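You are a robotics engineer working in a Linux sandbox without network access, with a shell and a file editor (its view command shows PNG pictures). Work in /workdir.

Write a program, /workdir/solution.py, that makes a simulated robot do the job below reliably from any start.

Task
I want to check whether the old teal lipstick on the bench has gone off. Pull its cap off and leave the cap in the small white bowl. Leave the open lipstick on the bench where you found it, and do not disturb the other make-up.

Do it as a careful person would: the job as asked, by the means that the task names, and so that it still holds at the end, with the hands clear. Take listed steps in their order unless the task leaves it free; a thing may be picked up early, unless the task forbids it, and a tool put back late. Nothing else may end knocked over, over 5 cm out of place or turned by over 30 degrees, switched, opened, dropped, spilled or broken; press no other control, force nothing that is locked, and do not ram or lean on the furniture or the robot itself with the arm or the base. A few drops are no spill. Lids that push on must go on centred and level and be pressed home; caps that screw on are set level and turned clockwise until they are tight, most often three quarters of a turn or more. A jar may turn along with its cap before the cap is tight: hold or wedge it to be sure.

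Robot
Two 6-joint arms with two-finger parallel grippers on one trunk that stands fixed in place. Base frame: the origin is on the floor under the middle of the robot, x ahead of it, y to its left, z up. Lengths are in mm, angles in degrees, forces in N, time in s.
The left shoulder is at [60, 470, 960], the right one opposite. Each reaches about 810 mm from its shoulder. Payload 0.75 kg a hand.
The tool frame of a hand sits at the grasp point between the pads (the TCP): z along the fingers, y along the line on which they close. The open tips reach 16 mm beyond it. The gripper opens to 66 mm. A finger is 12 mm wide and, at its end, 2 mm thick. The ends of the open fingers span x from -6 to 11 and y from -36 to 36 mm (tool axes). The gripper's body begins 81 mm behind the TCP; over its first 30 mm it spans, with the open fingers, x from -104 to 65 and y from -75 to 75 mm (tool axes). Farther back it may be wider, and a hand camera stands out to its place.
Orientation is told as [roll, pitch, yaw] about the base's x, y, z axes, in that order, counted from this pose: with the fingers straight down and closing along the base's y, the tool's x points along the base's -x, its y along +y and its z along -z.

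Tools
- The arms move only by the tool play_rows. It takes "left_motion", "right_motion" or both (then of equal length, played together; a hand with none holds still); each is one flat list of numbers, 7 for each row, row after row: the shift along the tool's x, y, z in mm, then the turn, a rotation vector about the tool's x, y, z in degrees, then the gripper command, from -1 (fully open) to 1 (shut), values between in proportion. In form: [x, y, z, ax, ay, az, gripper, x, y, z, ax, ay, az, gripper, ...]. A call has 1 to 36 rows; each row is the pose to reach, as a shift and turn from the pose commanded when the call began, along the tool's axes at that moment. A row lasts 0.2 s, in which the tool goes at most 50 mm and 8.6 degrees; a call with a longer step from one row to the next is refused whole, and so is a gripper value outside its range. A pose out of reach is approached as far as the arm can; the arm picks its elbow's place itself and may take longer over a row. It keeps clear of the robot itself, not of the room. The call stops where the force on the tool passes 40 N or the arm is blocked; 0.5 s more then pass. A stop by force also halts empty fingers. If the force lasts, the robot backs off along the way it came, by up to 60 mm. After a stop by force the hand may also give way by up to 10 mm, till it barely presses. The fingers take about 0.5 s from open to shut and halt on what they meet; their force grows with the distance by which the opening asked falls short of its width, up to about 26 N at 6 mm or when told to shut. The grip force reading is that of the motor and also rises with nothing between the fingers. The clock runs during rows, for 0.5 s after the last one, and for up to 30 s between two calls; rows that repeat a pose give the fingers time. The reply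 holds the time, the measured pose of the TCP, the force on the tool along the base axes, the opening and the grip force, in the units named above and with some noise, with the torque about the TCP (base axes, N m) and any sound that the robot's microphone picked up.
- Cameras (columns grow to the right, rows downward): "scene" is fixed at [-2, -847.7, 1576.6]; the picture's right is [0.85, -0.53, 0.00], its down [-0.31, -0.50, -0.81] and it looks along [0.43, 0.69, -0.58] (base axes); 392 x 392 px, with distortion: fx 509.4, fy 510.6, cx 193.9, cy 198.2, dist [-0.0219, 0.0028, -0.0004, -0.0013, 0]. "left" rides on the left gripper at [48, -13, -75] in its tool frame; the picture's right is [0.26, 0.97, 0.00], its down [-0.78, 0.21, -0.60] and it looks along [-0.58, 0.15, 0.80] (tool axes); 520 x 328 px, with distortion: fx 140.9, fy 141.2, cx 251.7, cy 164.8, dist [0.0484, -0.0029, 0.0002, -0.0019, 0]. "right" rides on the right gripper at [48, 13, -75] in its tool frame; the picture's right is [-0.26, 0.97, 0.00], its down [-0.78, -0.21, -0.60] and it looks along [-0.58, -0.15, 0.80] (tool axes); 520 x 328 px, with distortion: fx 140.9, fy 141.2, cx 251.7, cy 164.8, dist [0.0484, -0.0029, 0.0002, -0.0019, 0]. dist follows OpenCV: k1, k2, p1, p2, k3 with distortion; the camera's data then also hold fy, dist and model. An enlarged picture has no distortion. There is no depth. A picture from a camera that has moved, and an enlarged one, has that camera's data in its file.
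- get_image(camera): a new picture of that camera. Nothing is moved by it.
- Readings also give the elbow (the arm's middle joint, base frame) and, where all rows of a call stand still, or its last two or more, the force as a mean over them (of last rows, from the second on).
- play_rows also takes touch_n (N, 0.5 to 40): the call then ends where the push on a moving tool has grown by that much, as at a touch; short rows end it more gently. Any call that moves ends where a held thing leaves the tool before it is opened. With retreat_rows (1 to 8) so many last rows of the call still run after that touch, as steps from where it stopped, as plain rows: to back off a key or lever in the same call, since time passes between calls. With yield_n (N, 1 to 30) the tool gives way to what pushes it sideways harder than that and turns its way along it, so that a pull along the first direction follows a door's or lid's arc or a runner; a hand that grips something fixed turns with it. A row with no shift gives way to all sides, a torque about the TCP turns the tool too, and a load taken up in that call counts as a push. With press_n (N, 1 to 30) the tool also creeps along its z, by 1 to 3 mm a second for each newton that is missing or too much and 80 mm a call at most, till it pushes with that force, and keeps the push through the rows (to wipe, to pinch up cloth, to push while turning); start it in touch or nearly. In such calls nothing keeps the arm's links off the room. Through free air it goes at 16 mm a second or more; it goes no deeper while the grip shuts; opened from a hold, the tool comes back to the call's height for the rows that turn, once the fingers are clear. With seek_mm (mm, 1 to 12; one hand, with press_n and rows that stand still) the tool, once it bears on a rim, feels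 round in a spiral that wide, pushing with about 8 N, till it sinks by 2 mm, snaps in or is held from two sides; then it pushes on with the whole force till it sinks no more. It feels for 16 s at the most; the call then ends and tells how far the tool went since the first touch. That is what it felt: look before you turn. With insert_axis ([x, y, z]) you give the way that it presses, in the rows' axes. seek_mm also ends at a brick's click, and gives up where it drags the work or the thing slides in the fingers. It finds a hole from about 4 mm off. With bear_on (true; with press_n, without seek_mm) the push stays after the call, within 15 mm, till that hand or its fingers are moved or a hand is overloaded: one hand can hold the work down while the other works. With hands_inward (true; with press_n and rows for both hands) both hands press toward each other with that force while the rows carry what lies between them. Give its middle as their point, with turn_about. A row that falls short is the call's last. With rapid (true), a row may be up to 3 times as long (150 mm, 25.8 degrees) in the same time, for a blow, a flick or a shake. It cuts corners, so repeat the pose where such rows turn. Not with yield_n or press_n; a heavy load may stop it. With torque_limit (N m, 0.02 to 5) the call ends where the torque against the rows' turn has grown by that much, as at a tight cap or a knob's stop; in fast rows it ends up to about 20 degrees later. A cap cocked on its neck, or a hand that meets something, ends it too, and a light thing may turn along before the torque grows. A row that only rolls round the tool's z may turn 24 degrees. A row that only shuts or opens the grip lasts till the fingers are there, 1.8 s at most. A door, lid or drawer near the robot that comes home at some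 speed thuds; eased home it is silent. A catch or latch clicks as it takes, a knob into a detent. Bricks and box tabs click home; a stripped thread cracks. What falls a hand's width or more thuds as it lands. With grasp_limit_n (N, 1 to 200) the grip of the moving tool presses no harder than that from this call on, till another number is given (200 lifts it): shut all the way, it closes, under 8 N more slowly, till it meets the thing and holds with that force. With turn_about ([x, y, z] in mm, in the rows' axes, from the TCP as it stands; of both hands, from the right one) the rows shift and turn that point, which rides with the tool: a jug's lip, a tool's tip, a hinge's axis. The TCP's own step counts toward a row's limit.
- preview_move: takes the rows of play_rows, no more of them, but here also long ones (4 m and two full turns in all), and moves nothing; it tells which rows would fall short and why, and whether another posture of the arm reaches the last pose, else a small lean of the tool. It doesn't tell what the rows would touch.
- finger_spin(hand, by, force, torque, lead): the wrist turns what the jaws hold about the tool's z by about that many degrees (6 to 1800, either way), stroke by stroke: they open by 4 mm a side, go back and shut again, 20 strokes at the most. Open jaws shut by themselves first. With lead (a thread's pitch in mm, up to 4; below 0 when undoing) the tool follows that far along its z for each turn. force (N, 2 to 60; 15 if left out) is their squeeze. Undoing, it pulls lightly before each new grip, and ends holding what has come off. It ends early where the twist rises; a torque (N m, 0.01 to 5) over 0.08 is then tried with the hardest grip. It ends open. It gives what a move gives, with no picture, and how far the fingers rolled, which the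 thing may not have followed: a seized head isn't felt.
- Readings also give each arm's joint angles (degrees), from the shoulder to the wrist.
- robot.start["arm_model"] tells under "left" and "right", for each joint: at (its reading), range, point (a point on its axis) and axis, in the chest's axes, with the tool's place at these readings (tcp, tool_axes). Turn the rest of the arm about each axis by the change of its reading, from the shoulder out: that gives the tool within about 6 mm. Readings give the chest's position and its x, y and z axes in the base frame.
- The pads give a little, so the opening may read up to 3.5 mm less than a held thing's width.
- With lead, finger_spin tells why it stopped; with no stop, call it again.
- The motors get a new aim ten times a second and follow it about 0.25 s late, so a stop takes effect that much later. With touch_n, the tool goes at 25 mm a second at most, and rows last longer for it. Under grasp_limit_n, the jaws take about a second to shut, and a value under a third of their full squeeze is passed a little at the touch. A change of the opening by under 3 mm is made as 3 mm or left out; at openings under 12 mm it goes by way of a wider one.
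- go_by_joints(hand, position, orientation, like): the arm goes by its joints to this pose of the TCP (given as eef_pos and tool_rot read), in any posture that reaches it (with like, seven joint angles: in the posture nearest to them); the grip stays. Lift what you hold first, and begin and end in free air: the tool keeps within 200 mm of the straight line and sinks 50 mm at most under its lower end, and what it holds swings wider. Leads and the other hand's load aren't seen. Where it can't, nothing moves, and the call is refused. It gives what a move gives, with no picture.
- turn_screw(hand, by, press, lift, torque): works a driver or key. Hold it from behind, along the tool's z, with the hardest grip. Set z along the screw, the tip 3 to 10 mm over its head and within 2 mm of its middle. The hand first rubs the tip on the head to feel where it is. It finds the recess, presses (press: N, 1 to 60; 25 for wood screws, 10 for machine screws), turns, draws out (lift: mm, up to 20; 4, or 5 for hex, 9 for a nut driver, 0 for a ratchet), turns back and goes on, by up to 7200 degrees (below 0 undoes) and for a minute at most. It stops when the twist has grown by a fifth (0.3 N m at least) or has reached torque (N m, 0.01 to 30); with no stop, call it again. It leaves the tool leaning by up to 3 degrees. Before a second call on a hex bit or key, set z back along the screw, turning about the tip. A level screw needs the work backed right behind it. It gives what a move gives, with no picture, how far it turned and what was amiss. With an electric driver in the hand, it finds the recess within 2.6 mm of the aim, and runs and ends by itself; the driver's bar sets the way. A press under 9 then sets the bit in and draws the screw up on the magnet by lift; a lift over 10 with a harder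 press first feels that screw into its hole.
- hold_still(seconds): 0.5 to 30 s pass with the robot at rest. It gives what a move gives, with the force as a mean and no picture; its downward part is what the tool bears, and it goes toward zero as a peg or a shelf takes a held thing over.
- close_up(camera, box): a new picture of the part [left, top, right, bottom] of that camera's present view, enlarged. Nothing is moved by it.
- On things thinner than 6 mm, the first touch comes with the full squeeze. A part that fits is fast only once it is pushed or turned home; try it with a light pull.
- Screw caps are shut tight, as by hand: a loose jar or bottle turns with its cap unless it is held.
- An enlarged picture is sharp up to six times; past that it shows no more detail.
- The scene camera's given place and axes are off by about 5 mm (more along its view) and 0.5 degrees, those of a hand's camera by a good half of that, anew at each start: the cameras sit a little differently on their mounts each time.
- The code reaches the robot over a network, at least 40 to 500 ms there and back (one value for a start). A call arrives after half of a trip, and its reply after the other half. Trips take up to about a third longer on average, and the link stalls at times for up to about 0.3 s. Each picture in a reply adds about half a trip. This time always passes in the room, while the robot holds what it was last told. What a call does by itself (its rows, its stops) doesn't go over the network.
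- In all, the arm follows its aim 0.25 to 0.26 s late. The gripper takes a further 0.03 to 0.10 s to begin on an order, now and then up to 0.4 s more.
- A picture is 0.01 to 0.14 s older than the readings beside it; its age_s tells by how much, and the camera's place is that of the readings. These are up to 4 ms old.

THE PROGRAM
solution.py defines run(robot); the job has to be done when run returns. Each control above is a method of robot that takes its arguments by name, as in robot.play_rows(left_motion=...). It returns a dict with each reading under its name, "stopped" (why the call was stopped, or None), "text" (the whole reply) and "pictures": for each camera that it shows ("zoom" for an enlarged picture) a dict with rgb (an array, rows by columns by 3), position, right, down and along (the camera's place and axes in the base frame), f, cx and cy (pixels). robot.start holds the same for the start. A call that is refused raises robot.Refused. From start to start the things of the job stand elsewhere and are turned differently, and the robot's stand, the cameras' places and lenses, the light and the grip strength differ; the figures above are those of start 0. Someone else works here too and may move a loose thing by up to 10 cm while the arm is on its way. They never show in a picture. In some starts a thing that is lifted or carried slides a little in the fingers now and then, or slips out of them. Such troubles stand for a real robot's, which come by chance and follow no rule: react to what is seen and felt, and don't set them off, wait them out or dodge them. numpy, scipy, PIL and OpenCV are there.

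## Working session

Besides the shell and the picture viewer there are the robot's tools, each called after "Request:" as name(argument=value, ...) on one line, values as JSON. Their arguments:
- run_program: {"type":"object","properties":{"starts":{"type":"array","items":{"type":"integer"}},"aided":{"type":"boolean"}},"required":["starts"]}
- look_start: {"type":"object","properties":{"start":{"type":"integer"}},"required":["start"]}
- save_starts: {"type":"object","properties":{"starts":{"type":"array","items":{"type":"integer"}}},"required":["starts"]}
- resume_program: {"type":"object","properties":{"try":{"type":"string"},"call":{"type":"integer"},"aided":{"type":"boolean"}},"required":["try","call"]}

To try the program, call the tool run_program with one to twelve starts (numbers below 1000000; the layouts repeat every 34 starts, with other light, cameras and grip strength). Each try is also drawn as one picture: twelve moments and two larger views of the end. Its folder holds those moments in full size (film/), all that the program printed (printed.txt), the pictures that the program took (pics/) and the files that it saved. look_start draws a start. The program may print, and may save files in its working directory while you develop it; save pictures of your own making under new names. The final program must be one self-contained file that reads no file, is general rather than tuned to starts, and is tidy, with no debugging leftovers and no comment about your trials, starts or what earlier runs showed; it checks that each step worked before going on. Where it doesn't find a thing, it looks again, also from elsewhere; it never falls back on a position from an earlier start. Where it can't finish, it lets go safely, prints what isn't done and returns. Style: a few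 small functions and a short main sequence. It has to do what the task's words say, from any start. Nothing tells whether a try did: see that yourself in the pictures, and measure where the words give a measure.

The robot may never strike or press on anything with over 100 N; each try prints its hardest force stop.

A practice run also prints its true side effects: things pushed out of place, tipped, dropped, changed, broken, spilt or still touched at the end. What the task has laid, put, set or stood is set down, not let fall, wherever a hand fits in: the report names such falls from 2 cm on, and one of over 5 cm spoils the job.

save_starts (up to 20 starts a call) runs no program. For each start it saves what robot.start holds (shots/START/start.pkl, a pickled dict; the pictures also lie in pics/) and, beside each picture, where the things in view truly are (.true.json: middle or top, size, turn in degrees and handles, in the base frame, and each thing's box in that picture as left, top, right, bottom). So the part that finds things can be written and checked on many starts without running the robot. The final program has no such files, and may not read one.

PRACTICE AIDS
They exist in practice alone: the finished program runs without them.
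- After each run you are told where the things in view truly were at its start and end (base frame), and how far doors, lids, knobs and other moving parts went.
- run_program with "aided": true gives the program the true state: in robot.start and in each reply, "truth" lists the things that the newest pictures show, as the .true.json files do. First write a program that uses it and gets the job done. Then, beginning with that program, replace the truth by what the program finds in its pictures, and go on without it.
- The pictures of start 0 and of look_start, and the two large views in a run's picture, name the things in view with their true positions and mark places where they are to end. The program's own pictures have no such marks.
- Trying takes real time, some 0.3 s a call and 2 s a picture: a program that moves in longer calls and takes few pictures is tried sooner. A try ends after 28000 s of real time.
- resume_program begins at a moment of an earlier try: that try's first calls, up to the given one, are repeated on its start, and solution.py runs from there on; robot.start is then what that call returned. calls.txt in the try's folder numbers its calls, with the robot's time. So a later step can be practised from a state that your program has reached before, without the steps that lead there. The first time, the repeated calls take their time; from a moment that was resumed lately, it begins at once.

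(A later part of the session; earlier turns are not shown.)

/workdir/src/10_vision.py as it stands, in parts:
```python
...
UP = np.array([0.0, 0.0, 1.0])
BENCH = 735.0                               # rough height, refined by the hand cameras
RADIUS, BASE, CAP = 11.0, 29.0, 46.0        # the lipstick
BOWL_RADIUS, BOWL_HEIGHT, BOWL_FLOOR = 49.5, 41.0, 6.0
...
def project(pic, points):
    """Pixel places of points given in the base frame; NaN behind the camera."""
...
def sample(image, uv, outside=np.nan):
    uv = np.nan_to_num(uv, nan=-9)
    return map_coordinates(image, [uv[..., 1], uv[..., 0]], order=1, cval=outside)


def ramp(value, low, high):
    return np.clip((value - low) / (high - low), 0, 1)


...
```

```bash
cd /workdir; cat > src/20_find.py <<'E'


def colour_maps(pic):
    """How teal, how dark and how white each pixel is, each from 0 to 1."""
    rgb = cv2.GaussianBlur(pic["rgb"].astype(np.float32), (0, 0), 0.8)
    r, g, b = np.log(rgb + 8).transpose(2, 0, 1)
    light = r > np.median(r)
    dark = ramp(np.median(r[light]) - r, 0.45, 0.8)
    teal = ramp(np.minimum(2 * g - r - b, 2 * (g - r)), 0.05, 0.2) * ramp(g - b, 0.5, 0.35) * dark
    warm = light & (r - b >= np.median((r - b)[light]))
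    white = (ramp(np.median((r - b)[warm]) - (r - b), 0.03, 0.1)
             * ramp(b - np.median(b[warm]), -0.15, 0.1))
    return teal, dark, white


def grid(centre, half, step, levels=(0,)):
    across = np.arange(-half, half + 1, step)
    return centre + np.stack(np.meshgrid(across, across, levels), -1).reshape(-1, 3)


def contrast(pic, image, inside, outside):
    """For each candidate, the image's mean at its inner points less that at its outer ones."""
    return (sample(image, project(pic, inside), 0).mean(1)
            - sample(image, project(pic, outside), 0.5).mean(1))


def spot_tube(pic, middles, axis, length):
    """Of these places, the one that looks most like a teal tube, and its score up to 1."""
    teal, dark, _ = colour_maps(pic)
    middles = middles[sample(cv2.blur(teal, (3, 3)), project(pic, middles), 0) > 0.2]
    if not len(middles):
        return None, 0.0
    view = middles - pic["position"]
    view /= np.linalg.norm(view, axis=1, keepdims=True)
    side = np.cross(view, axis)
    side /= np.linalg.norm(side, axis=1, keepdims=True) + 1e-9
    tip = length / 2 * axis + (RADIUS * np.abs(view @ axis) + 6)[:, None] * np.cross(side, view)
    spine = [middles + t * length * axis for t in np.linspace(-0.42, 0.42, 6)]
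    inside = np.stack([p + s * side for p in spine for s in (-6, 0, 6)], 1)
    outside = np.stack([p + s * side for p in spine for s in (-17, 17)]
                       + [middles + tip, middles - tip] * 2, 1)
    score = contrast(pic, (teal + dark) / 2, inside, outside)
    return middles[np.argmax(score)], score.max()


def ring(radius, count=16):
    angle = np.linspace(0, 2 * np.pi, count, endpoint=False)
    return radius * np.c_[np.cos(angle), np.sin(angle), np.zeros(count)]


def spot_bowl(pic, feet):
    """Of these places, the one that looks most like the white bowl, and its score up to 1."""
    white = colour_maps(pic)[2]
    rims = feet + BOWL_HEIGHT * UP
    rims = rims[sample(cv2.blur(white, (5, 5)), project(pic, rims), 0) > 0.3]
    if not len(rims):
        return None, 0.0
    inside = np.vstack([ring(20, 6), ring(BOWL_RADIUS - 7)])
    score = contrast(pic, white, rims[:, None] + inside, rims[:, None] + ring(BOWL_RADIUS + 9))
    return rims[np.argmax(score)] - BOWL_HEIGHT * UP, score.max()
E
cat > tools/testspot.py <<'E'
import sys,pickle,json,time; sys.path.insert(0,'tools')
exec(open('src/10_vision.py').read()+open('src/20_find.py').read())
np.set_printoptions(precision=0,suppress=True,linewidth=160)
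tiles=[]
for s in range(34):
    d=pickle.load(open(f'shots/{s}/start.pkl','rb'));c=d['pictures']['scene']
    T={t['name']:np.array(t['centre']) for t in json.load(open(f'shots/{s}/pics/000_scene.true.json'))['things'] if t.get('tilt')==0}
    t0=time.time();G=grid(np.array([560,-80,BENCH]),380,4)
    m,q=spot_tube(c,G+37.5*UP,UP,75); m2,q2=spot_tube(c,G[np.linalg.norm(G-m,axis=1)>80]+37.5*UP,UP,75)
    b,qb=spot_bowl(c,G); b2,qb2=spot_bowl(c,G[np.linalg.norm(G-b,axis=1)>90])
    print(s,(m-T['lipstick'])[:2],'%.2f %.2f'%(q,q2),m2,'  bowl',(b-T['small bowl'])[:2],'%.2f %.2f'%(qb,qb2),b2,'%.1f'%(time.time()-t0))
    if s in(0,1,5,10,17,23,27,28): tiles.append((np.dstack(colour_maps(c))*255).astype('u1'))
cv2.imwrite('view/a.png',np.vstack([np.hstack(tiles[:4]),np.hstack(tiles[4:])])[...,::-1])
E
python3 tools/testspot.py
```

```text
0 [-10.  -1.] 0.77 0.62 [ 888. -204.  772.]   bowl [-11.  -2.] 1.00 0.43 [876. 136. 735.] 0.1
1 [18. -4.] 0.84 0.30 [ 700. -396.  772.]   bowl [ 285. -379.] 0.32 0.30 [ 940. -108.  735.] 0.1
2 [ 2. -1.] 0.84 0.51 [ 892. -204.  772.]   bowl [3. 1.] 1.00 0.43 [884. 136. 735.] 0.0
3 [-2. -5.] 0.72 0.32 [908. 224. 772.]   bowl [-3. -8.] 1.00 0.50 [876. 128. 735.] 0.1
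4 [6. 4.] 0.83 0.62 [ 940. -164.  772.]   bowl [3. 4.] 1.00 0.53 [932. 180. 735.] 0.0
5 [  9. -12.] 0.61 0.33 [888. 248. 772.]   bowl [  7. -16.] 0.99 0.52 [868. 156. 735.] 0.1
6 [1. 4.] 0.85 0.43 [884. 260. 772.]   bowl [ 1. -6.] 1.00 0.43 [868. 156. 735.] 0.1
7 [-2.  4.] 0.81 0.27 [940. 264. 772.]   bowl [-1.  6.] 1.00 0.46 [932. 180. 735.] 0.0
8 [14. 19.] 0.73 0.31 [940. 256. 772.]   bowl [16. 13.] 0.99 0.47 [936. 152. 735.] 0.0
9 [-10.  -9.] 0.83 0.62 [ 916. -176.  772.]   bowl [-12. -11.] 1.00 0.50 [900. 156. 735.] 0.0
10 [-2.  8.] 0.83 0.48 [ 940. -148.  772.]   bowl [-3.  7.] 1.00 0.51 [916. 196. 735.] 0.0
11 [  1. -10.] 0.69 0.55 [ 856. -248.  772.]   bowl [-1. -1.] 1.00 0.46 [860.  76. 735.] 0.1
12 [ 2. -5.] 0.86 0.26 [916. 224. 772.]   bowl [ 0. -2.] 1.00 0.44 [876. 120. 735.] 0.1
13 [-6. -9.] 0.82 0.59 [ 880. -212.  772.]   bowl [ -5. -12.] 1.00 0.53 [872. 128. 735.] 0.1
14 [-3.  4.] 0.83 0.40 [888. 280. 772.]   bowl [-4.  2.] 0.99 0.44 [880. 184. 735.] 0.1
15 [ 362. -200.] 0.61 0.44 [564.  20. 772.]   bowl [-3. -2.] 1.00 0.52 [932. 168. 735.] 0.1
16 [ 1. -2.] 0.74 0.53 [ 876. -228.  772.]   bowl [2. 4.] 1.00 0.51 [876. 116. 735.] 0.1
17 [ 1. -6.] 0.83 0.33 [880. 188. 772.]   bowl [-3. -7.] 1.00 0.46 [872.  92. 735.] 0.1
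18 [  9. -20.] 0.71 0.34 [896. 248. 772.]   bowl [  6. -17.] 1.00 0.30 [828. 152. 735.] 0.0
19 [-10.  -9.] 0.85 0.14 [848. 168. 772.]   bowl [-10.  -9.] 1.00 0.17 [752. 104. 735.] 0.0
20 [6. 7.] 0.80 0.36 [928. 240. 772.]   bowl [4. 2.] 1.00 0.47 [904. 140. 735.] 0.1
21 [10. -1.] 0.76 0.24 [936. 236. 772.]   bowl [5. 1.] 1.00 0.45 [924. 144. 735.] 0.1
22 [14.  8.] 0.83 0.52 [ 940. -164.  772.]   bowl [16.  7.] 0.96 0.45 [940. 192. 735.] 0.0
23 [-3. 10.] 0.75 0.45 [ 872. -264.  772.]   bowl [-7.  3.] 0.99 0.43 [880.  92. 735.] 0.1
24 [-6. -4.] 0.83 0.18 [460. -68. 772.]   bowl [487.  56.] 0.50 0.40 [ 420. -176.  735.] 0.0
25 [10. 11.] 0.66 0.52 [ 904. -200.  772.]   bowl [11.  8.] 1.00 0.51 [916. 148. 735.] 0.1
26 [-2.  8.] 0.72 0.30 [936. 264. 772.]   bowl [0. 6.] 1.00 0.49 [924. 184. 735.] 0.1
27 [-2. 11.] 0.76 0.52 [ 876. -200.  772.]   bowl [-6.  8.] 1.00 0.53 [908. 160. 735.] 0.1
28 [ 9. -2.] 0.75 0.55 [ 892. -224.  772.]   bowl [11.  4.] 0.99 0.50 [876. 112. 735.] 0.1
29 [  2. -13.] 0.78 0.02 [ 188. -220.  772.]   bowl [ 2. -8.] 1.00 0.13 [732.  80. 735.] 0.0
30 [ 2. -1.] 0.82 0.44 [ 912. -200.  772.]   bowl [0. 1.] 1.00 0.55 [888. 148. 735.] 0.1
31 [ 6. -1.] 0.70 0.19 [924. 232. 772.]   bowl [1. 1.] 1.00 0.49 [892. 144. 735.] 0.1
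32 [ -3. -12.] 0.71 0.62 [ 860. -176.  772.]   bowl [-5. -4.] 1.00 0.49 [876. 172. 735.] 0.1
33 [-6.  0.] 0.86 0.33 [932. 256. 772.]   bowl [-7. -5.] 1.00 0.43 [900. 164. 735.] 0.0
```

View /workdir/view/a.png

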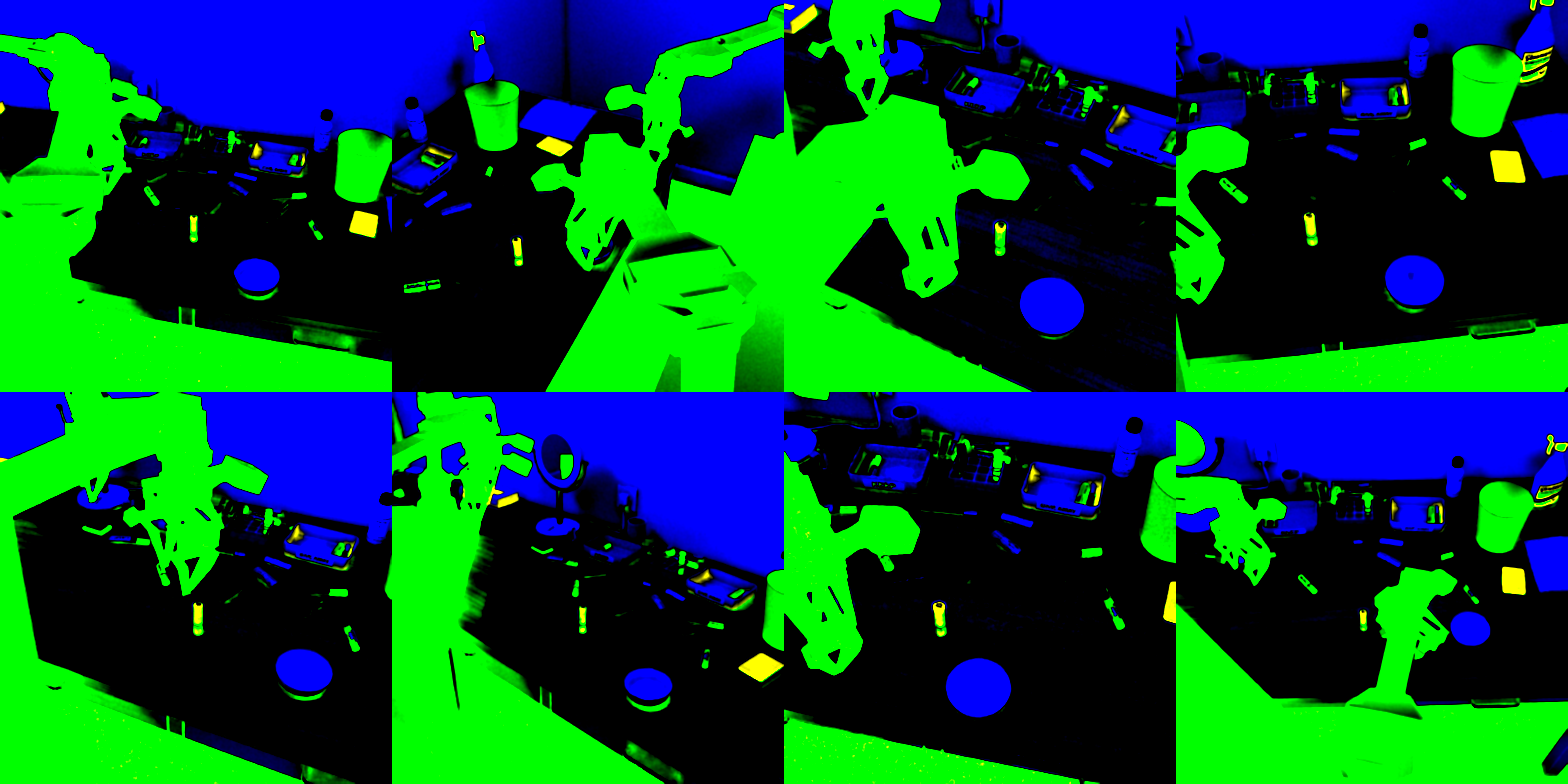

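```bash
cd /workdir; ls; ls src tools runs; cat src/10_vision.py; cat src/20_find.py
```

```text
pics
runs
shots
solution.py
src
start0
tools
view
runs:
002_start1
004_start2
005_start2
006_start2
007_start2
008_start2
009_start8
010_start3
010_start8

src:
10_vision.py
20_find.py

tools:
base.py
colstat.py
exp1.py
exp2.py
fitfinger.py
geom.py
geom2.py
handview.py
idfit.py
mont.py
pullfit.py
summ.py
testspot.py
tipview.py
"""Pull the cap off the standing teal lipstick and leave it in the white bowl.

The right hand takes the cap, the left one holds the base down on the bench.
Each hand finds its way with its own camera, since the arms' readings are only
roughly true.
"""
import cv2
import numpy as np
from scipy.ndimage import gaussian_filter1d, map_coordinates
from scipy.optimize import least_squares
from scipy.spatial.transform import Rotation

UP = np.array([0.0, 0.0, 1.0])
BENCH = 735.0                               # rough height, refined by the hand cameras
RADIUS, BASE, CAP = 11.0, 29.0, 46.0        # the lipstick
BOWL_RADIUS, BOWL_HEIGHT, BOWL_FLOOR = 49.5, 41.0, 6.0
# Outline of a fingertip as its hand's camera sees it: x, y beyond the half opening, z.
FINGER = np.array([[13.7, 13.0, -9.0], [8.5, 2.0, 16.0], [8.5, 1.0, 16.0],
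                   [-2.5, 1.0, 16.0], [-11.8, 3.5, -9.0]])


def unit(v):
    return v / np.linalg.norm(v)


def turn(rotvec):
    return Rotation.from_rotvec(rotvec, degrees=True).as_matrix()


def project(pic, points):
    """Pixel places of points given in the base frame; NaN behind the camera."""
    d = points - pic["position"]
    depth = d @ pic["along"]
    depth = np.where(depth > 10, depth, np.nan)
    x, y = d @ pic["right"] / depth, d @ pic["down"] / depth
    k1, k2, p1, p2, _ = pic.get("dist", np.zeros(5))
    r2 = np.minimum(x * x + y * y, 6)
    gain = 1 + k1 * r2 + k2 * r2 ** 2
    u = x * gain + 2 * p1 * x * y + p2 * (r2 + 2 * x * x)
    v = y * gain + 2 * p2 * x * y + p1 * (r2 + 2 * y * y)
    return np.stack([pic["cx"] + pic["f"] * u, pic["cy"] + pic.get("fy", pic["f"]) * v], -1)


def sample(image, uv, outside=np.nan):
    uv = np.nan_to_num(uv, nan=-9)
    return map_coordinates(image, [uv[..., 1], uv[..., 0]], order=1, cval=outside)


def ramp(value, low, high):
    return np.clip((value - low) / (high - low), 0, 1)


def pixels_per_mm(pic, point):
    return pic["f"] / max((point - pic["position"]) @ pic["along"], 30)


def tube_outline(eye, foot, axis, length):
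    """The outline of a lipstick-sized tube as seen from eye."""
    height = (eye - foot) @ axis
    toward = eye - foot - height * axis
    limb = np.arccos(RADIUS / max(np.linalg.norm(toward), RADIUS + 1))
    toward = unit(toward)
    near = np.linspace(-1, 1, 14) * 0.85 * limb
    far = np.pi - np.linspace(-1, 1, 14) * 0.85 * (np.pi - limb)
    side = np.linspace(2, length - 2, 24)
    angle = np.r_[near if height > 0 else far, np.full(24, limb),
                  (far if height > length else near)[::-1], np.full(24, -limb)]
    level = np.r_[np.zeros(14), side, np.full(14, length), side[::-1]]
    spokes = np.outer(np.cos(angle), toward) + np.outer(np.sin(angle), np.cross(axis, toward))
    return foot + RADIUS * spokes + np.outer(level, axis)


def find_edges(image, curve, reach):
    """Along each outward normal of a convex curve, find the best dark-to-light step."""
    normal = np.gradient(curve, axis=0)[:, ::-1] * [1, -1]
    normal /= np.linalg.norm(normal, axis=1, keepdims=True) + 1e-9
    normal *= np.sign(np.sum(normal * (curve - np.nanmean(curve, 0)), 1, keepdims=True))
    steps = np.arange(-reach - 2, reach + 2, 0.25)
    profile = sample(image, curve[:, None] + steps[:, None] * normal[:, None])
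    slope = np.nan_to_num(gaussian_filter1d(profile, 4, order=1) * 4)
    best = np.argmax(slope * np.exp(-0.5 * (steps / (1.5 * reach)) ** 2), 1)
    return np.c_[curve + steps[best, None] * normal, normal, slope[np.arange(len(best)), best]]


def fit_outline(pic, image, curves, guess, spread, reach):
    """Fit curves(x) to the image's edges. Gives x and the share of the outline that matches."""
    def misfit(x):
        places = project(pic, np.vstack(curves(x)))
        return np.nan_to_num(np.sum((places - edges[:, :2]) * edges[:, 2:4], 1), nan=99)

    x = guess = np.array(guess, float)
    for span in np.geomspace(max(reach, 3), 2.5, 6):
        edges = np.vstack([find_edges(image, project(pic, c), span) for c in curves(x)])
        weight = ramp(edges[:, 4], 1, 8)
        x = least_squares(lambda y: np.r_[weight * misfit(y), (y - guess) / spread], x,
                          loss="cauchy", f_scale=span / 4, max_nfev=15).x
    return x, np.mean((np.abs(misfit(x)) < 1.5) & (edges[:, 4] > 2))


def without_print(pic, near):
    """The red channel with thin light lines taken out, so that dark things have clean edges."""
    size = 2 * int(0.65 * pixels_per_mm(pic, near) + 1) + 1
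    disc = cv2.getStructuringElement(cv2.MORPH_ELLIPSE, (size, size))
    return cv2.morphologyEx(pic["rgb"][..., 0], cv2.MORPH_OPEN, disc).astype(float)


def finger_outlines(position, axes, opening):
    """The outlines of both fingertips of a hand, in the base frame."""
    along = np.r_[np.linspace(0, 0.95, 12), np.linspace(2.1, 2.9, 8), np.linspace(3.05, 4, 12)]
    edge = np.stack([np.interp(along, range(len(FINGER)), c) for c in FINGER.T], 1)
    edge[:, 1] += opening / 2
    return [position + (edge * [1, side, 1]) @ axes.T for side in (-1, 1)]


def colour_maps(pic):
    """How teal, how dark and how white each pixel is, each from 0 to 1."""
    rgb = cv2.GaussianBlur(pic["rgb"].astype(np.float32), (0, 0), 0.8)
    r, g, b = np.log(rgb + 8).transpose(2, 0, 1)
    light = r > np.median(r)
    dark = ramp(np.median(r[light]) - r, 0.45, 0.8)
    teal = ramp(np.minimum(2 * g - r - b, 2 * (g - r)), 0.05, 0.2) * ramp(g - b, 0.5, 0.35) * dark
    warm = light & (r - b >= np.median((r - b)[light]))
    white = (ramp(np.median((r - b)[warm]) - (r - b), 0.03, 0.1)
             * ramp(b - np.median(b[warm]), -0.15, 0.1))
    return teal, dark, white


def grid(centre, half, step, levels=(0,)):
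    across = np.arange(-half, half + 1, step)
    return centre + np.stack(np.meshgrid(across, across, levels), -1).reshape(-1, 3)


def contrast(pic, image, inside, outside):
    """For each candidate, the image's mean at its inner points less that at its outer ones."""
    return (sample(image, project(pic, inside), 0).mean(1)
            - sample(image, project(pic, outside), 0.5).mean(1))


def spot_tube(pic, middles, axis, length):
    """Of these places, the one that looks most like a teal tube, and its score up to 1."""
    teal, dark, _ = colour_maps(pic)
    middles = middles[sample(cv2.blur(teal, (3, 3)), project(pic, middles), 0) > 0.2]
    if not len(middles):
        return None, 0.0
    view = middles - pic["position"]
    view /= np.linalg.norm(view, axis=1, keepdims=True)
    side = np.cross(view, axis)
    side /= np.linalg.norm(side, axis=1, keepdims=True) + 1e-9
    tip = length / 2 * axis + (RADIUS * np.abs(view @ axis) + 6)[:, None] * np.cross(side, view)
    spine = [middles + t * length * axis for t in np.linspace(-0.42, 0.42, 6)]
    inside = np.stack([p + s * side for p in spine for s in (-6, 0, 6)], 1)
    outside = np.stack([p + s * side for p in spine for s in (-17, 17)]
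                       + [middles + tip, middles - tip] * 2, 1)
    score = contrast(pic, (teal + dark) / 2, inside, outside)
    return middles[np.argmax(score)], score.max()


def ring(radius, count=16):
    angle = np.linspace(0, 2 * np.pi, count, endpoint=False)
    return radius * np.c_[np.cos(angle), np.sin(angle), np.zeros(count)]


def spot_bowl(pic, feet):
    """Of these places, the one that looks most like the white bowl, and its score up to 1."""
    white = colour_maps(pic)[2]
    rims = feet + BOWL_HEIGHT * UP
    rims = rims[sample(cv2.blur(white, (5, 5)), project(pic, rims), 0) > 0.3]
    if not len(rims):
        return None, 0.0
    inside = np.vstack([ring(20, 6), ring(BOWL_RADIUS - 7)])
    score = contrast(pic, white, rims[:, None] + inside, rims[:, None] + ring(BOWL_RADIUS + 9))
    return rims[np.argmax(score)] - BOWL_HEIGHT * UP, score.max()
```

```bash
cd /workdir; cat tools/base.py; cat tools/exp1.py; cat tools/idfit.py; cat tools/mont.py
```

```text
import numpy as np, cv2, pickle
from scipy.spatial.transform import Rotation as Rot
R0=np.diag([-1.,1.,-1.])
def rot_of(rpy): return Rot.from_euler('xyz',rpy,degrees=True).as_matrix()@R0
def rpy_of(R): return Rot.from_matrix(R@R0).as_euler('xyz',degrees=True)
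def pose(r,h): return np.array(r[h+'_eef_pos'],float), rot_of(r[h+'_tool_rot'])
def slanted(az,slope):
    return rot_of([0,-(90-slope),az])
def project(c,P):
    d=np.atleast_2d(P)-c['position']
    z=d@c['along']; x=d@c['right']/z; y=d@c['down']/z
    k=c.get('dist')
    if k is not None:
        r2=x*x+y*y; g=1+k[0]*r2+k[1]*r2**2+k[4]*r2**3
        x,y=x*g+2*k[2]*x*y+k[3]*(r2+2*x*x), y*g+k[2]*(r2+2*y*y)+2*k[3]*x*y
    return np.c_[c['cx']+c['f']*x,c['cy']+c.get('fy',c['f'])*y]
def rows_to(p0,Ra,p1,Rb,g,step=25,turn=6):
    d=Ra.T@(p1-p0); w=Rot.from_matrix(Ra.T@Rb).as_rotvec(degrees=True)
    n=int(max(1,np.ceil(np.linalg.norm(d)/step),np.ceil(np.linalg.norm(w)/turn)))
    n=min(n,36)
    return [float(v) for i in range(1,n+1) for v in (*(d*i/n),*(w*i/n),g)]
def brief(r,h):
    return f"t={r['time']} {h} p={r[h+'_eef_pos']} r={r[h+'_tool_rot']} F={r[h+'_ft_force']} w={r[h+'_gripper_width']} gf={r[h+'_gripper_force']} stop={r['stopped']}"
def box_at(c,P,half):
    u=np.clip(project(c,P)[0],half,np.array(c['rgb'].shape[1::-1])-half); return [float(u[0]-half),float(u[1]-half),float(u[0]+half),float(u[1]+half)]
def rows_n(p0,Ra,p1,Rb,g,n):
    d=Ra.T@(p1-p0); w=Rot.from_matrix(Ra.T@Rb).as_rotvec(degrees=True)
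    return [float(v) for i in range(1,n+1) for v in (*(d*i/n),*(w*i/n),g)]
class Bot:
    def __init__(s,robot):
        s.robot=robot; s.r=robot.start; s.g={'left':-1,'right':-1}; s.log=[]; s.truth=robot.start['truth']
    def play(s,**k):
        s.r=s.robot.play_rows(**k)
        ex=[l for l in s.r['text'].split('\n') if not l.startswith(('left_','right_','chest','time','left joints','right joints'))]
        for h in ('left','right'):
            if h+'_motion' in k: print('  ',brief(s.r,h),ex or '')
        return s.r
    def go(s,h,p,R,w=None,step=25,rep=1,**k):
        if w is not None: s.g[h]=1-w/33.
        for i in range(rep):
            p0,Ra=pose(s.r,h)
            if i and np.linalg.norm(p-p0)<0.8: break
            s.play(**{h+'_motion':rows_to(p0,Ra,p,R,s.g[h],step)},**k)
        print('   err',(pose(s.r,h)[0]-p).round(1))
    def grip(s,h,w,**k):
        s.g[h]=1-w/33.; s.play(**{h+'_motion':[0,0,0,0,0,0,s.g[h]]*3},**k)
    def pic(s,tag,cam,box=None):
        z=s.robot.close_up(camera=cam,box=box) if box else s.robot.get_image(camera=cam)
        c=z['pictures']['zoom' if box else cam]
        s.log.append(dict(tag=tag,cam=cam,pic=c,truth=z.get('truth'),r={k:v for k,v in s.r.items() if k not in('pictures','truth')}))
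        pickle.dump(s.log,open('log.pkl','wb'))
        t=[(t['name'],t['centre'],t['tilt'],t['size'],t['foot_top_z']) for t in z.get('truth',[]) if t.get('size',[0])[0]==22]
        print('PIC',tag,cam,t)
        return c
def place(az,s,u,low):
    A=slanted(az,s); h=np.array([np.cos(np.radians(az)),np.sin(np.radians(az)),0])
    return A,h*u+[0,0,low]-A@[8.5,0,16]
def run(robot):
    b=Bot(robot)
    T={t['name']:t for t in b.truth if t.get('tilt')==0}
    L=np.array(T['lipstick']['centre'])-[0,0,14]; Bw=np.array(T['small bowl']['centre'])-[0,0,21]
    A,pl=place(-80,42,0,5); B,pr=place(80,37,0,57); pl+=L; pr+=L
    sc=robot.start['pictures']['scene']
    HB=[150,70,360,200]
    b.go('left',pl-70*A[:,2]+[0,0,60],A)
    b.go('right',pr-70*B[:,2]+[0,0,40],B)
    b.pic('far','left');b.pic('far','right')
    b.go('right',pr-45*B[:,2],B)
    c=b.pic('near','right',HB)
    b.go('right',pr-80*B[:,2],B)
    b.go('left',pl-45*A[:,2],A,rep=2)
    c=b.pic('near','left',HB)
    t=[t for t in b.log[-1]['truth'] if t['name']=='lipstick' and t['tilt']==0][0]
    if np.linalg.norm(np.array(t['centre'][:2])-L[:2])>3: print('MOVED',t); return
    b.go('left',pl,A,step=8,rep=3)
    b.pic('at','left',HB)
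    b.grip('left',0)
    b.pic('shut','left',HB)
    b.go('right',pr-40*B[:,2],B,w=44,rep=2)
    b.pic('near2','right',HB)
    b.go('right',pr,B,step=8,rep=3)
    b.pic('at','right',HB)
    b.grip('right',0)
    b.pic('shut','right',HB); b.pic('shut','scene',box_at(sc,L+[0,0,50],40))
    for k in range(9):
        up=pose(b.r,'right')[1].T@[0,0,1.]
        b.play(right_motion=[v for i in range(1,4) for v in (*(up*2*i),0,0,0,1)])
        b.pic('pull%d'%k,'left',HB)
    b.pic('off','right',HB); b.pic('off','scene',box_at(sc,L+[0,0,50],50))
import sys; sys.path.insert(0,'tools')
from base import *
J6=[0,1,3,4,5,6]
def fk(m,q):
    R=np.eye(3); t=np.zeros(3); ax=[];pt=[]
    for k,j in enumerate(J6):
        a=np.array(m['axis'][j]);a/=np.linalg.norm(a);p=np.array(m['point'][j])
        ax.append(R@a);pt.append(R@p+t)
        Q=Rot.from_rotvec(a*np.radians(q[k]-m['at'][j])).as_matrix()
        t=R@(p-Q@p)+t; R=R@Q
    x=R@m['tcp']+t; ax=np.array(ax)
    return x+[0,0,960],R@Rot.from_matrix(np.array(m['tool_axes']).T).as_matrix(),np.vstack([np.cross(ax,x-np.array(pt)).T,ax.T])
def ik(m,q,p,R):
    q=np.array(q,float)
    for i in range(20):
        x,A,J=fk(m,q); q+=np.degrees(np.linalg.solve(J,np.r_[p-x,Rot.from_matrix(R@A.T).as_rotvec()]))
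    return q
if __name__=='__main__':
  canv=np.full((4*300,6*300,3),255,'u1');row=0;ALL=[]
  for f in sys.argv[1:]:
    M,log=pickle.load(open(f,'rb'))
    for h in('left','right'):
        m=M[h];E=[];T=[];Q=[];fe=[]
        for c,r in log:
            q=np.array(r[h+'_joint angles'])[J6]; p,R=pose(r,h); x,A,J=fk(m,q); fe.append(x-p)
            q=ik(m,q,p,R); qc=ik(m,q,*c[h])
            T.append(J.T@np.r_[np.array(r.get(h+'_mean force',r[h+'_ft_force']))/1000,r[h+'_torque']]);E.append(qc-q);Q.append(q)
        E=np.array(E)[1:];T=np.array(T)[1:];Q=np.array(Q);dQ=np.diff(Q,axis=0);ALL.append((h,m,Q[1:],dQ,E,T))
        print(f,h,'fk err',np.abs(fe).max(0).round(2))
        for j in range(6):
            A=np.c_[T[:,j],np.ones(len(E))];s=np.linalg.lstsq(A,E[:,j],rcond=None)[0]
            up=dQ[:,j]>0.4;dn=dQ[:,j]<-0.4
            print(j,'K %.1f off %.2f res %.2f'%(57.3/s[0],s[1],(E[:,j]-A@s).std()),'e up %.2f+-%.2f dn %.2f+-%.2f'%(E[up,j].mean(),E[up,j].std(),E[dn,j].mean(),E[dn,j].std()),'T up %.2f dn %.2f'%(T[up,j].mean(),T[dn,j].mean()))
            cv2.rectangle(canv,(j*300,row*300),(j*300+300,row*300+300),(0,0,0))
            for e,t,d in zip(E[:,j],T[:,j],dQ[:,j]):
                cv2.circle(canv,(int(j*300+150+e*60),int(row*300+150-t/np.abs(T[:,j]).max()*140)),2,(255,0,0) if d>.3 else (0,0,255) if d<-.3 else (0,160,0),-1)
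        row+=1
  cv2.imwrite('view/a.png',canv); pickle.dump(ALL,open('view/id_all.pkl','wb'))
import sys
from PIL import Image, ImageDraw
out=sys.argv[1]; cols=int(sys.argv[2]); sc=float(sys.argv[3]); fs=sys.argv[4:]
ims=[Image.open(f).convert('RGB') for f in fs]
ims=[i.resize((int(i.width*sc),int(i.height*sc)),Image.LANCZOS) for i in ims]
W=max(i.width for i in ims);H=max(i.height for i in ims)
M=Image.new('RGB',(W*cols,H*((len(ims)+cols-1)//cols)))
for k,(i,f) in enumerate(zip(ims,fs)):
    ImageDraw.Draw(i).text((2,2),'/'.join(f.split('/')[-3:]).replace('pics/',''),fill=(255,0,0)); M.paste(i,((k%cols)*W,(k//cols)*H))
M.save(out)
```

```bash
cd /workdir; cat runs/009_start8/printed.txt | head -120; ls runs/009_start8 runs/009_start8/pics; cat tools/geom2.py; cat tools/fitfinger.py; cat tools/testspot.py
```

```text
   t=3.9 left p=[517.5, 49.6, 868.0] r=[-0.2, -48.0, -79.8] F=[-17.2, 8.4, 3.2] w=66.0 gf=0.1 stop=None 
   err [-2.4 -0.7  4.1]
   t=7.7 right p=[516.1, -69.9, 893.2] r=[0.5, -53.0, 79.5] F=[-14.7, -7.6, 2.1] w=66.0 gf=0.1 stop=None 
   err [-2.9 -0.3  2.7]
PIC far left [('lipstick', [530.0, -7.0, 749.0], 0, [22.0, 22.0, 28.0], [735.0, 763.0]), ('lipstick cap', [530.0, -7.0, 787.0], 0, [22.0, 22.0, 46.0], [764.0, 810.0])]
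PIC far right [('lipstick', [530.0, -7.0, 749.0], 0, [22.0, 22.0, 28.0], [735.0, 763.0]), ('lipstick cap', [530.0, -7.0, 787.0], 0, [22.0, 22.0, 46.0], [764.0, 810.0])]
   t=9.4 right p=[525.2, -51.1, 835.2] r=[0.1, -53.4, 80.1] F=[-11.8, -8.9, 5.4] w=66.0 gf=0.0 stop=None 
   err [ 2.8 -1.2 -0.3]
PIC near right [('lipstick', [530.0, -7.0, 749.0], 0, [22.0, 22.0, 28.0], [735.0, 763.0]), ('lipstick cap', [530.0, -7.0, 787.0], 0, [22.0, 22.0, 46.0], [764.0, 810.0])]
   t=10.6 right p=[514.9, -74.5, 837.9] r=[1.6, -52.0, 78.6] F=[14.6, 9.7, -8.5] w=66.0 gf=0.0 stop=None 
   err [ -2.7   3.  -18.7]
   t=12.0 left p=[524.9, 35.5, 787.6] r=[-0.2, -47.9, -79.9] F=[-13.8, 10.1, 6.2] w=66.0 gf=0.1 stop=None 
   t=12.8 left p=[522.7, 31.4, 786.2] r=[0.2, -48.0, -80.5] F=[-11.2, 8.2, 6.5] w=66.0 gf=0.0 stop=None 
   err [-0.4 -0.6 -0.9]
PIC near left [('lipstick', [530.0, -7.0, 749.0], 0, [22.0, 22.0, 28.0], [735.0, 763.0]), ('lipstick cap', [530.0, -7.0, 787.0], 0, [22.0, 22.0, 46.0], [764.0, 810.0])]
   t=14.9 left p=[529.3, -1.6, 756.2] r=[0.2, -47.9, -80.0] F=[-16.1, 12.8, 7.3] w=66.0 gf=0.1 stop=None 
   t=15.7 left p=[529.8, -2.4, 756.5] r=[0.2, -48.0, -80.1] F=[-17.2, 11.3, 8.0] w=66.0 gf=0.0 stop=None 
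   t=16.6 left p=[529.4, -2.6, 756.3] r=[0.0, -48.1, -80.0] F=[6.2, -4.3, 0.2] w=66.0 gf=0.1 stop=None 
   err [ 0.5 -1.7 -0.7]
PIC at left [('lipstick', [530.0, -7.0, 749.0], 0, [22.0, 22.0, 28.0], [735.0, 763.0]), ('lipstick cap', [530.0, -7.0, 787.0], 0, [22.0, 22.0, 46.0], [764.0, 810.0])]
   t=18.4 left p=[528.5, -2.2, 755.4] r=[-0.5, -48.1, -79.5] F=[4.1, -2.7, 1.5] w=20.6 gf=32.7 stop=None 
PIC shut left [('lipstick', [534.0, -7.0, 750.0], 1, [22.0, 22.0, 28.0], [735.0, 764.0]), ('lipstick cap', [534.0, -7.0, 788.0], 1, [22.0, 22.0, 46.0], [764.0, 811.0])]
   t=19.6 right p=[525.7, -47.1, 850.6] r=[-1.7, -53.9, 81.6] F=[-13.0, -10.0, 4.5] w=43.9 gf=0.1 stop=None 
   t=20.5 right p=[523.9, -45.1, 833.1] r=[-0.1, -53.0, 79.9] F=[-12.7, -9.7, 5.5] w=43.9 gf=0.0 stop=None 
   err [0.8 0.9 0.6]
PIC near2 right [('lipstick', [533.0, -7.0, 749.0], 1, [22.0, 22.0, 28.0], [735.0, 764.0]), ('lipstick cap', [534.0, -7.0, 787.0], 1, [22.0, 22.0, 46.0], [764.0, 810.0])]
   t=22.3 right p=[535.1, -19.1, 811.8] r=[-0.5, -53.1, 79.7] F=[-15.0, -15.2, 9.3] w=44.2 gf=1.0 stop=None 
   t=23.5 right p=[535.7, -18.2, 811.9] r=[-1.0, -53.2, 80.1] F=[-11.6, -15.6, 10.0] w=44.2 gf=0.0 stop=None 
   t=24.5 right p=[535.8, -17.9, 811.9] r=[-1.1, -53.5, 80.3] F=[6.7, -5.7, 7.5] w=43.9 gf=0.3 stop=None 
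   err [ 7.1 -3.4  3.5]
PIC at right [('lipstick', [535.0, -4.0, 749.0], 1, [22.0, 22.0, 28.0], [735.0, 764.0]), ('lipstick cap', [535.0, -4.0, 787.0], 1, [22.0, 22.0, 46.0], [764.0, 810.0])]
   t=26.1 right p=[540.1, -20.2, 812.7] r=[-0.2, -53.7, 78.4] F=[3.6, -7.5, 7.2] w=21.6 gf=33.1 stop=None 
PIC shut right [('lipstick', [532.0, -6.0, 750.0], 3, [22.0, 22.0, 28.0], [735.0, 765.0]), ('lipstick cap', [530.0, -5.0, 787.0], 4, [22.0, 22.0, 46.0], [764.0, 811.0])]
PIC shut scene [('lipstick', [532.0, -6.0, 750.0], 3, [22.0, 22.0, 28.0], [735.0, 765.0]), ('lipstick cap', [530.0, -5.0, 787.0], 4, [22.0, 22.0, 46.0], [764.0, 811.0])]
   t=27.6 right p=[539.9, -20.2, 812.7] r=[0.6, -53.6, 77.5] F=[6.7, -4.9, 4.4] w=21.4 gf=33.4 stop=None 
PIC pull0 left [('lipstick', [531.0, -6.0, 750.0], 4, [22.0, 22.0, 28.0], [735.0, 765.0]), ('lipstick cap', [529.0, -5.0, 787.0], 4, [22.0, 22.0, 46.0], [764.0, 811.0])]
   t=29.0 right p=[538.8, -20.4, 812.7] r=[0.8, -53.3, 77.4] F=[18.3, 3.6, -0.8] w=21.4 gf=32.7 stop=None 
PIC pull1 left [('lipstick', [531.0, -7.0, 750.0], 4, [22.0, 22.0, 28.0], [735.0, 765.0]), ('lipstick cap', [529.0, -6.0, 787.0], 4, [22.0, 22.0, 46.0], [764.0, 811.0])]
   t=30.4 right p=[538.1, -21.1, 812.6] r=[1.1, -52.8, 77.3] F=[19.4, 3.9, -3.9] w=21.4 gf=33.0 stop=None 
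PIC pull2 left [('lipstick', [530.0, -8.0, 750.0], 4, [22.0, 22.0, 28.0], [735.0, 765.0]), ('lipstick cap', [528.0, -6.0, 787.0], 4, [22.0, 22.0, 46.0], [764.0, 811.0])]
   t=31.8 right p=[537.0, -22.0, 812.6] r=[1.5, -52.3, 77.1] F=[25.6, 8.6, -8.0] w=21.1 gf=33.3 stop=None 
PIC pull3 left [('lipstick', [529.0, -9.0, 750.0], 4, [22.0, 22.0, 28.0], [735.0, 765.0]), ('lipstick cap', [527.0, -7.0, 787.0], 4, [22.0, 22.0, 46.0], [764.0, 811.0])]
   t=33.2 right p=[535.1, -23.1, 812.8] r=[1.8, -51.8, 77.1] F=[24.0, 7.1, -9.1] w=21.1 gf=33.5 stop=None 
PIC pull4 left [('lipstick', [527.0, -10.0, 750.0], 4, [22.0, 22.0, 28.0], [735.0, 765.0]), ('lipstick cap', [525.0, -9.0, 788.0], 4, [22.0, 22.0, 46.0], [764.0, 811.0])]
   t=34.5 right p=[533.9, -23.5, 812.5] r=[2.0, -51.4, 77.1] F=[26.4, 7.5, -11.7] w=21.1 gf=33.1 stop=None 
PIC pull5 left [('lipstick', [526.0, -11.0, 750.0], 4, [22.0, 22.0, 28.0], [735.0, 765.0]), ('lipstick cap', [524.0, -9.0, 788.0], 4, [22.0, 22.0, 46.0], [764.0, 811.0])]
   t=36.0 right p=[531.9, -25.0, 812.9] r=[2.4, -50.8, 77.0] F=[24.2, 7.5, -15.5] w=21.1 gf=33.1 stop=None 
PIC pull6 left [('lipstick', [524.0, -13.0, 750.0], 4, [22.0, 22.0, 28.0], [735.0, 765.0]), ('lipstick cap', [522.0, -11.0, 788.0], 4, [22.0, 22.0, 46.0], [764.0, 811.0])]
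   t=37.4 right p=[530.9, -25.6, 812.9] r=[2.7, -50.4, 76.9] F=[27.2, 10.2, -18.0] w=21.1 gf=32.7 stop=None 
PIC pull7 left [('lipstick', [523.0, -14.0, 750.0], 4, [22.0, 22.0, 28.0], [735.0, 765.0]), ('lipstick cap', [521.0, -12.0, 788.0], 5, [22.0, 22.0, 46.0], [764.0, 812.0])]
   t=38.7 right p=[529.6, -26.4, 813.1] r=[3.3, -50.0, 76.5] F=[27.3, 10.0, -19.8] w=21.1 gf=33.4 stop=None 
PIC pull8 left [('lipstick', [522.0, -16.0, 750.0], 5, [22.0, 22.0, 28.0], [735.0, 765.0]), ('lipstick cap', [520.0, -13.0, 788.0], 5, [22.0, 22.0, 46.0], [764.0, 812.0])]
PIC off right [('lipstick', [521.0, -16.0, 750.0], 5, [22.0, 22.0, 28.0], [735.0, 765.0]), ('lipstick cap', [520.0, -13.0, 788.0], 5, [22.0, 22.0, 46.0], [764.0, 812.0])]
PIC off scene [('lipstick', [521.0, -16.0, 750.0], 5, [22.0, 22.0, 28.0], [735.0, 766.0]), ('lipstick cap', [520.0, -13.0, 788.0], 5, [22.0, 22.0, 46.0], [764.0, 812.0])]
runs/009_start8:
calls.txt
film
film.png
log.pkl
pics
printed.txt
solution.py

runs/009_start8/pics:
000_left.json
000_left.png
000_right.json
000_right.png
000_scene.json
000_scene.png
004_left.json
004_left.png
005_right.json
005_right.png
007_zoom.json
007_zoom.png
012_zoom.json
012_zoom.png
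016_zoom.json
016_zoom.png
019_zoom.json
019_zoom.png
022_zoom.json
022_zoom.png
027_zoom.json
027_zoom.png
029_zoom.json
029_zoom.png
030_zoom.json
030_zoom.png
032_zoom.json
032_zoom.png
035_zoom.json
035_zoom.png
037_zoom.json
037_zoom.png
039_zoom.json
039_zoom.png
041_zoom.json
041_zoom.png
044_zoom.json
044_zoom.png
046_zoom.json
046_zoom.png
048_zoom.json
048_zoom.png
050_zoom.json
050_zoom.png
051_zoom.json
051_zoom.png
052_zoom.json
052_zoom.png
from geom import *
def fing(w):
    parts=[]
    for z in np.arange(-55,16.1,1):
        x0=np.interp(z,[-73,-55,-48,16],[-18,-22,-27,-2.5]);x1=np.interp(z,[-73,-55,-47,-35,16],[20,25,28,19,8.5])
        y0=w/2+np.interp(z,[-73,16],[8,0]);y1=w/2+np.interp(z,[-73,-35,16],[28,27,2])
        for s in(-1,1):
            B=box(x0,x1,y0,y1,z,z+.01,1.2); B[:,1]*=s; parts.append(B)
    return np.vstack(parts)
def place(az,s,u,low):
    A=slanted(az,s); h=np.array([np.cos(np.radians(az)),np.sin(np.radians(az)),0])
    # lower tip corner (8.5,0,16) sits u beyond the axis, low above bench
    return A,h*u+[0,0,low]-A@[8.5,0,16]
FL=fing(20);HL,HR=hand(1,fingers=False),hand(-1,40,fingers=False)
for azl,sl,ul,azr,sr,ur,lr in [(-75,45,0,75,40,0,42),(-75,45,0,75,40,0,52),(-75,45,0,75,40,0,58),(-75,45,-2,75,40,0,55),(-75,42,-1,75,38,0,55),(-75,42,-1,75,38,3,55),(-85,45,0,85,40,0,55),(-65,45,0,65,40,0,55),(-75,45,0,75,33,0,55),(-75,45,3,75,40,3,55),(-75,40,0,75,35,0,56)]:
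    A,pl=place(azl,sl,ul,4);B,pr=place(azr,sr,ur,lr)
    T=cKDTree(FL@A.T+pl)
    a=HL@A.T+pl;b=HR@B.T+pr
    print((azl,sl,ul,azr,sr,ur,lr),pl.round(),pr.round(),[round(T.query(fing(w)@B.T+pr)[0].min(),1) for w in (20,30,40,50,66)],'body %.0f'%cKDTree(a).query(b)[0].min(),'low %.0f %.0f'%(a[HL[:,2]<-60,2].min(),b[HR[:,2]<-60,2].min()))
import sys,pickle; sys.path.insert(0,'tools')
from base import pose
exec(open('src/10_vision.py').read())
np.set_printoptions(precision=2,suppress=True,linewidth=160)
D=[]
for s in range(34):
    d=pickle.load(open(f'shots/{s}/start.pkl','rb'))
    for h in('left','right'):
        c=d['pictures'][h];p,R=pose(d,h);im=c['rgb'][...,0].astype(float)
        x,q=fit_outline(c,im,lambda x:finger_outlines(p+R@x,R,66),[0,0,0],5,9)
        D.append((h,x,q,R.T@(c['position']-p),R.T@c['along']))
for h in('left','right'):
    X=np.array([d[1] for d in D if d[0]==h]);Q=np.array([d[2] for d in D if d[0]==h]);print(h,Q,np.median(X,0),X.std(0),np.abs(X).max(0),np.mean([d[3] for d in D if d[0]==h],0),np.std([d[3] for d in D if d[0]==h],0),np.mean([d[4] for d in D if d[0]==h],0),np.std([d[4] for d in D if d[0]==h],0))
import sys,pickle,json,time; sys.path.insert(0,'tools')
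exec(open('src/10_vision.py').read()+open('src/20_find.py').read())
np.set_printoptions(precision=0,suppress=True,linewidth=160)
tiles=[]
for s in range(34):
    d=pickle.load(open(f'shots/{s}/start.pkl','rb'));c=d['pictures']['scene']
    T={t['name']:np.array(t['centre']) for t in json.load(open(f'shots/{s}/pics/000_scene.true.json'))['things'] if t.get('tilt')==0}
    t0=time.time();G=grid(np.array([560,-80,BENCH]),380,4)
    m,q=spot_tube(c,G+37.5*UP,UP,75); m2,q2=spot_tube(c,G[np.linalg.norm(G-m,axis=1)>80]+37.5*UP,UP,75)
    b,qb=spot_bowl(c,G); b2,qb2=spot_bowl(c,G[np.linalg.norm(G-b,axis=1)>90])
    print(s,(m-T['lipstick'])[:2],'%.2f %.2f'%(q,q2),m2,'  bowl',(b-T['small bowl'])[:2],'%.2f %.2f'%(qb,qb2),b2,'%.1f'%(time.time()-t0))
    if s in(0,1,5,10,17,23,27,28): tiles.append((np.dstack(colour_maps(c))*255).astype('u1'))
cv2.imwrite('view/a.png',np.vstack([np.hstack(tiles[:4]),np.hstack(tiles[4:])])[...,::-1])
```

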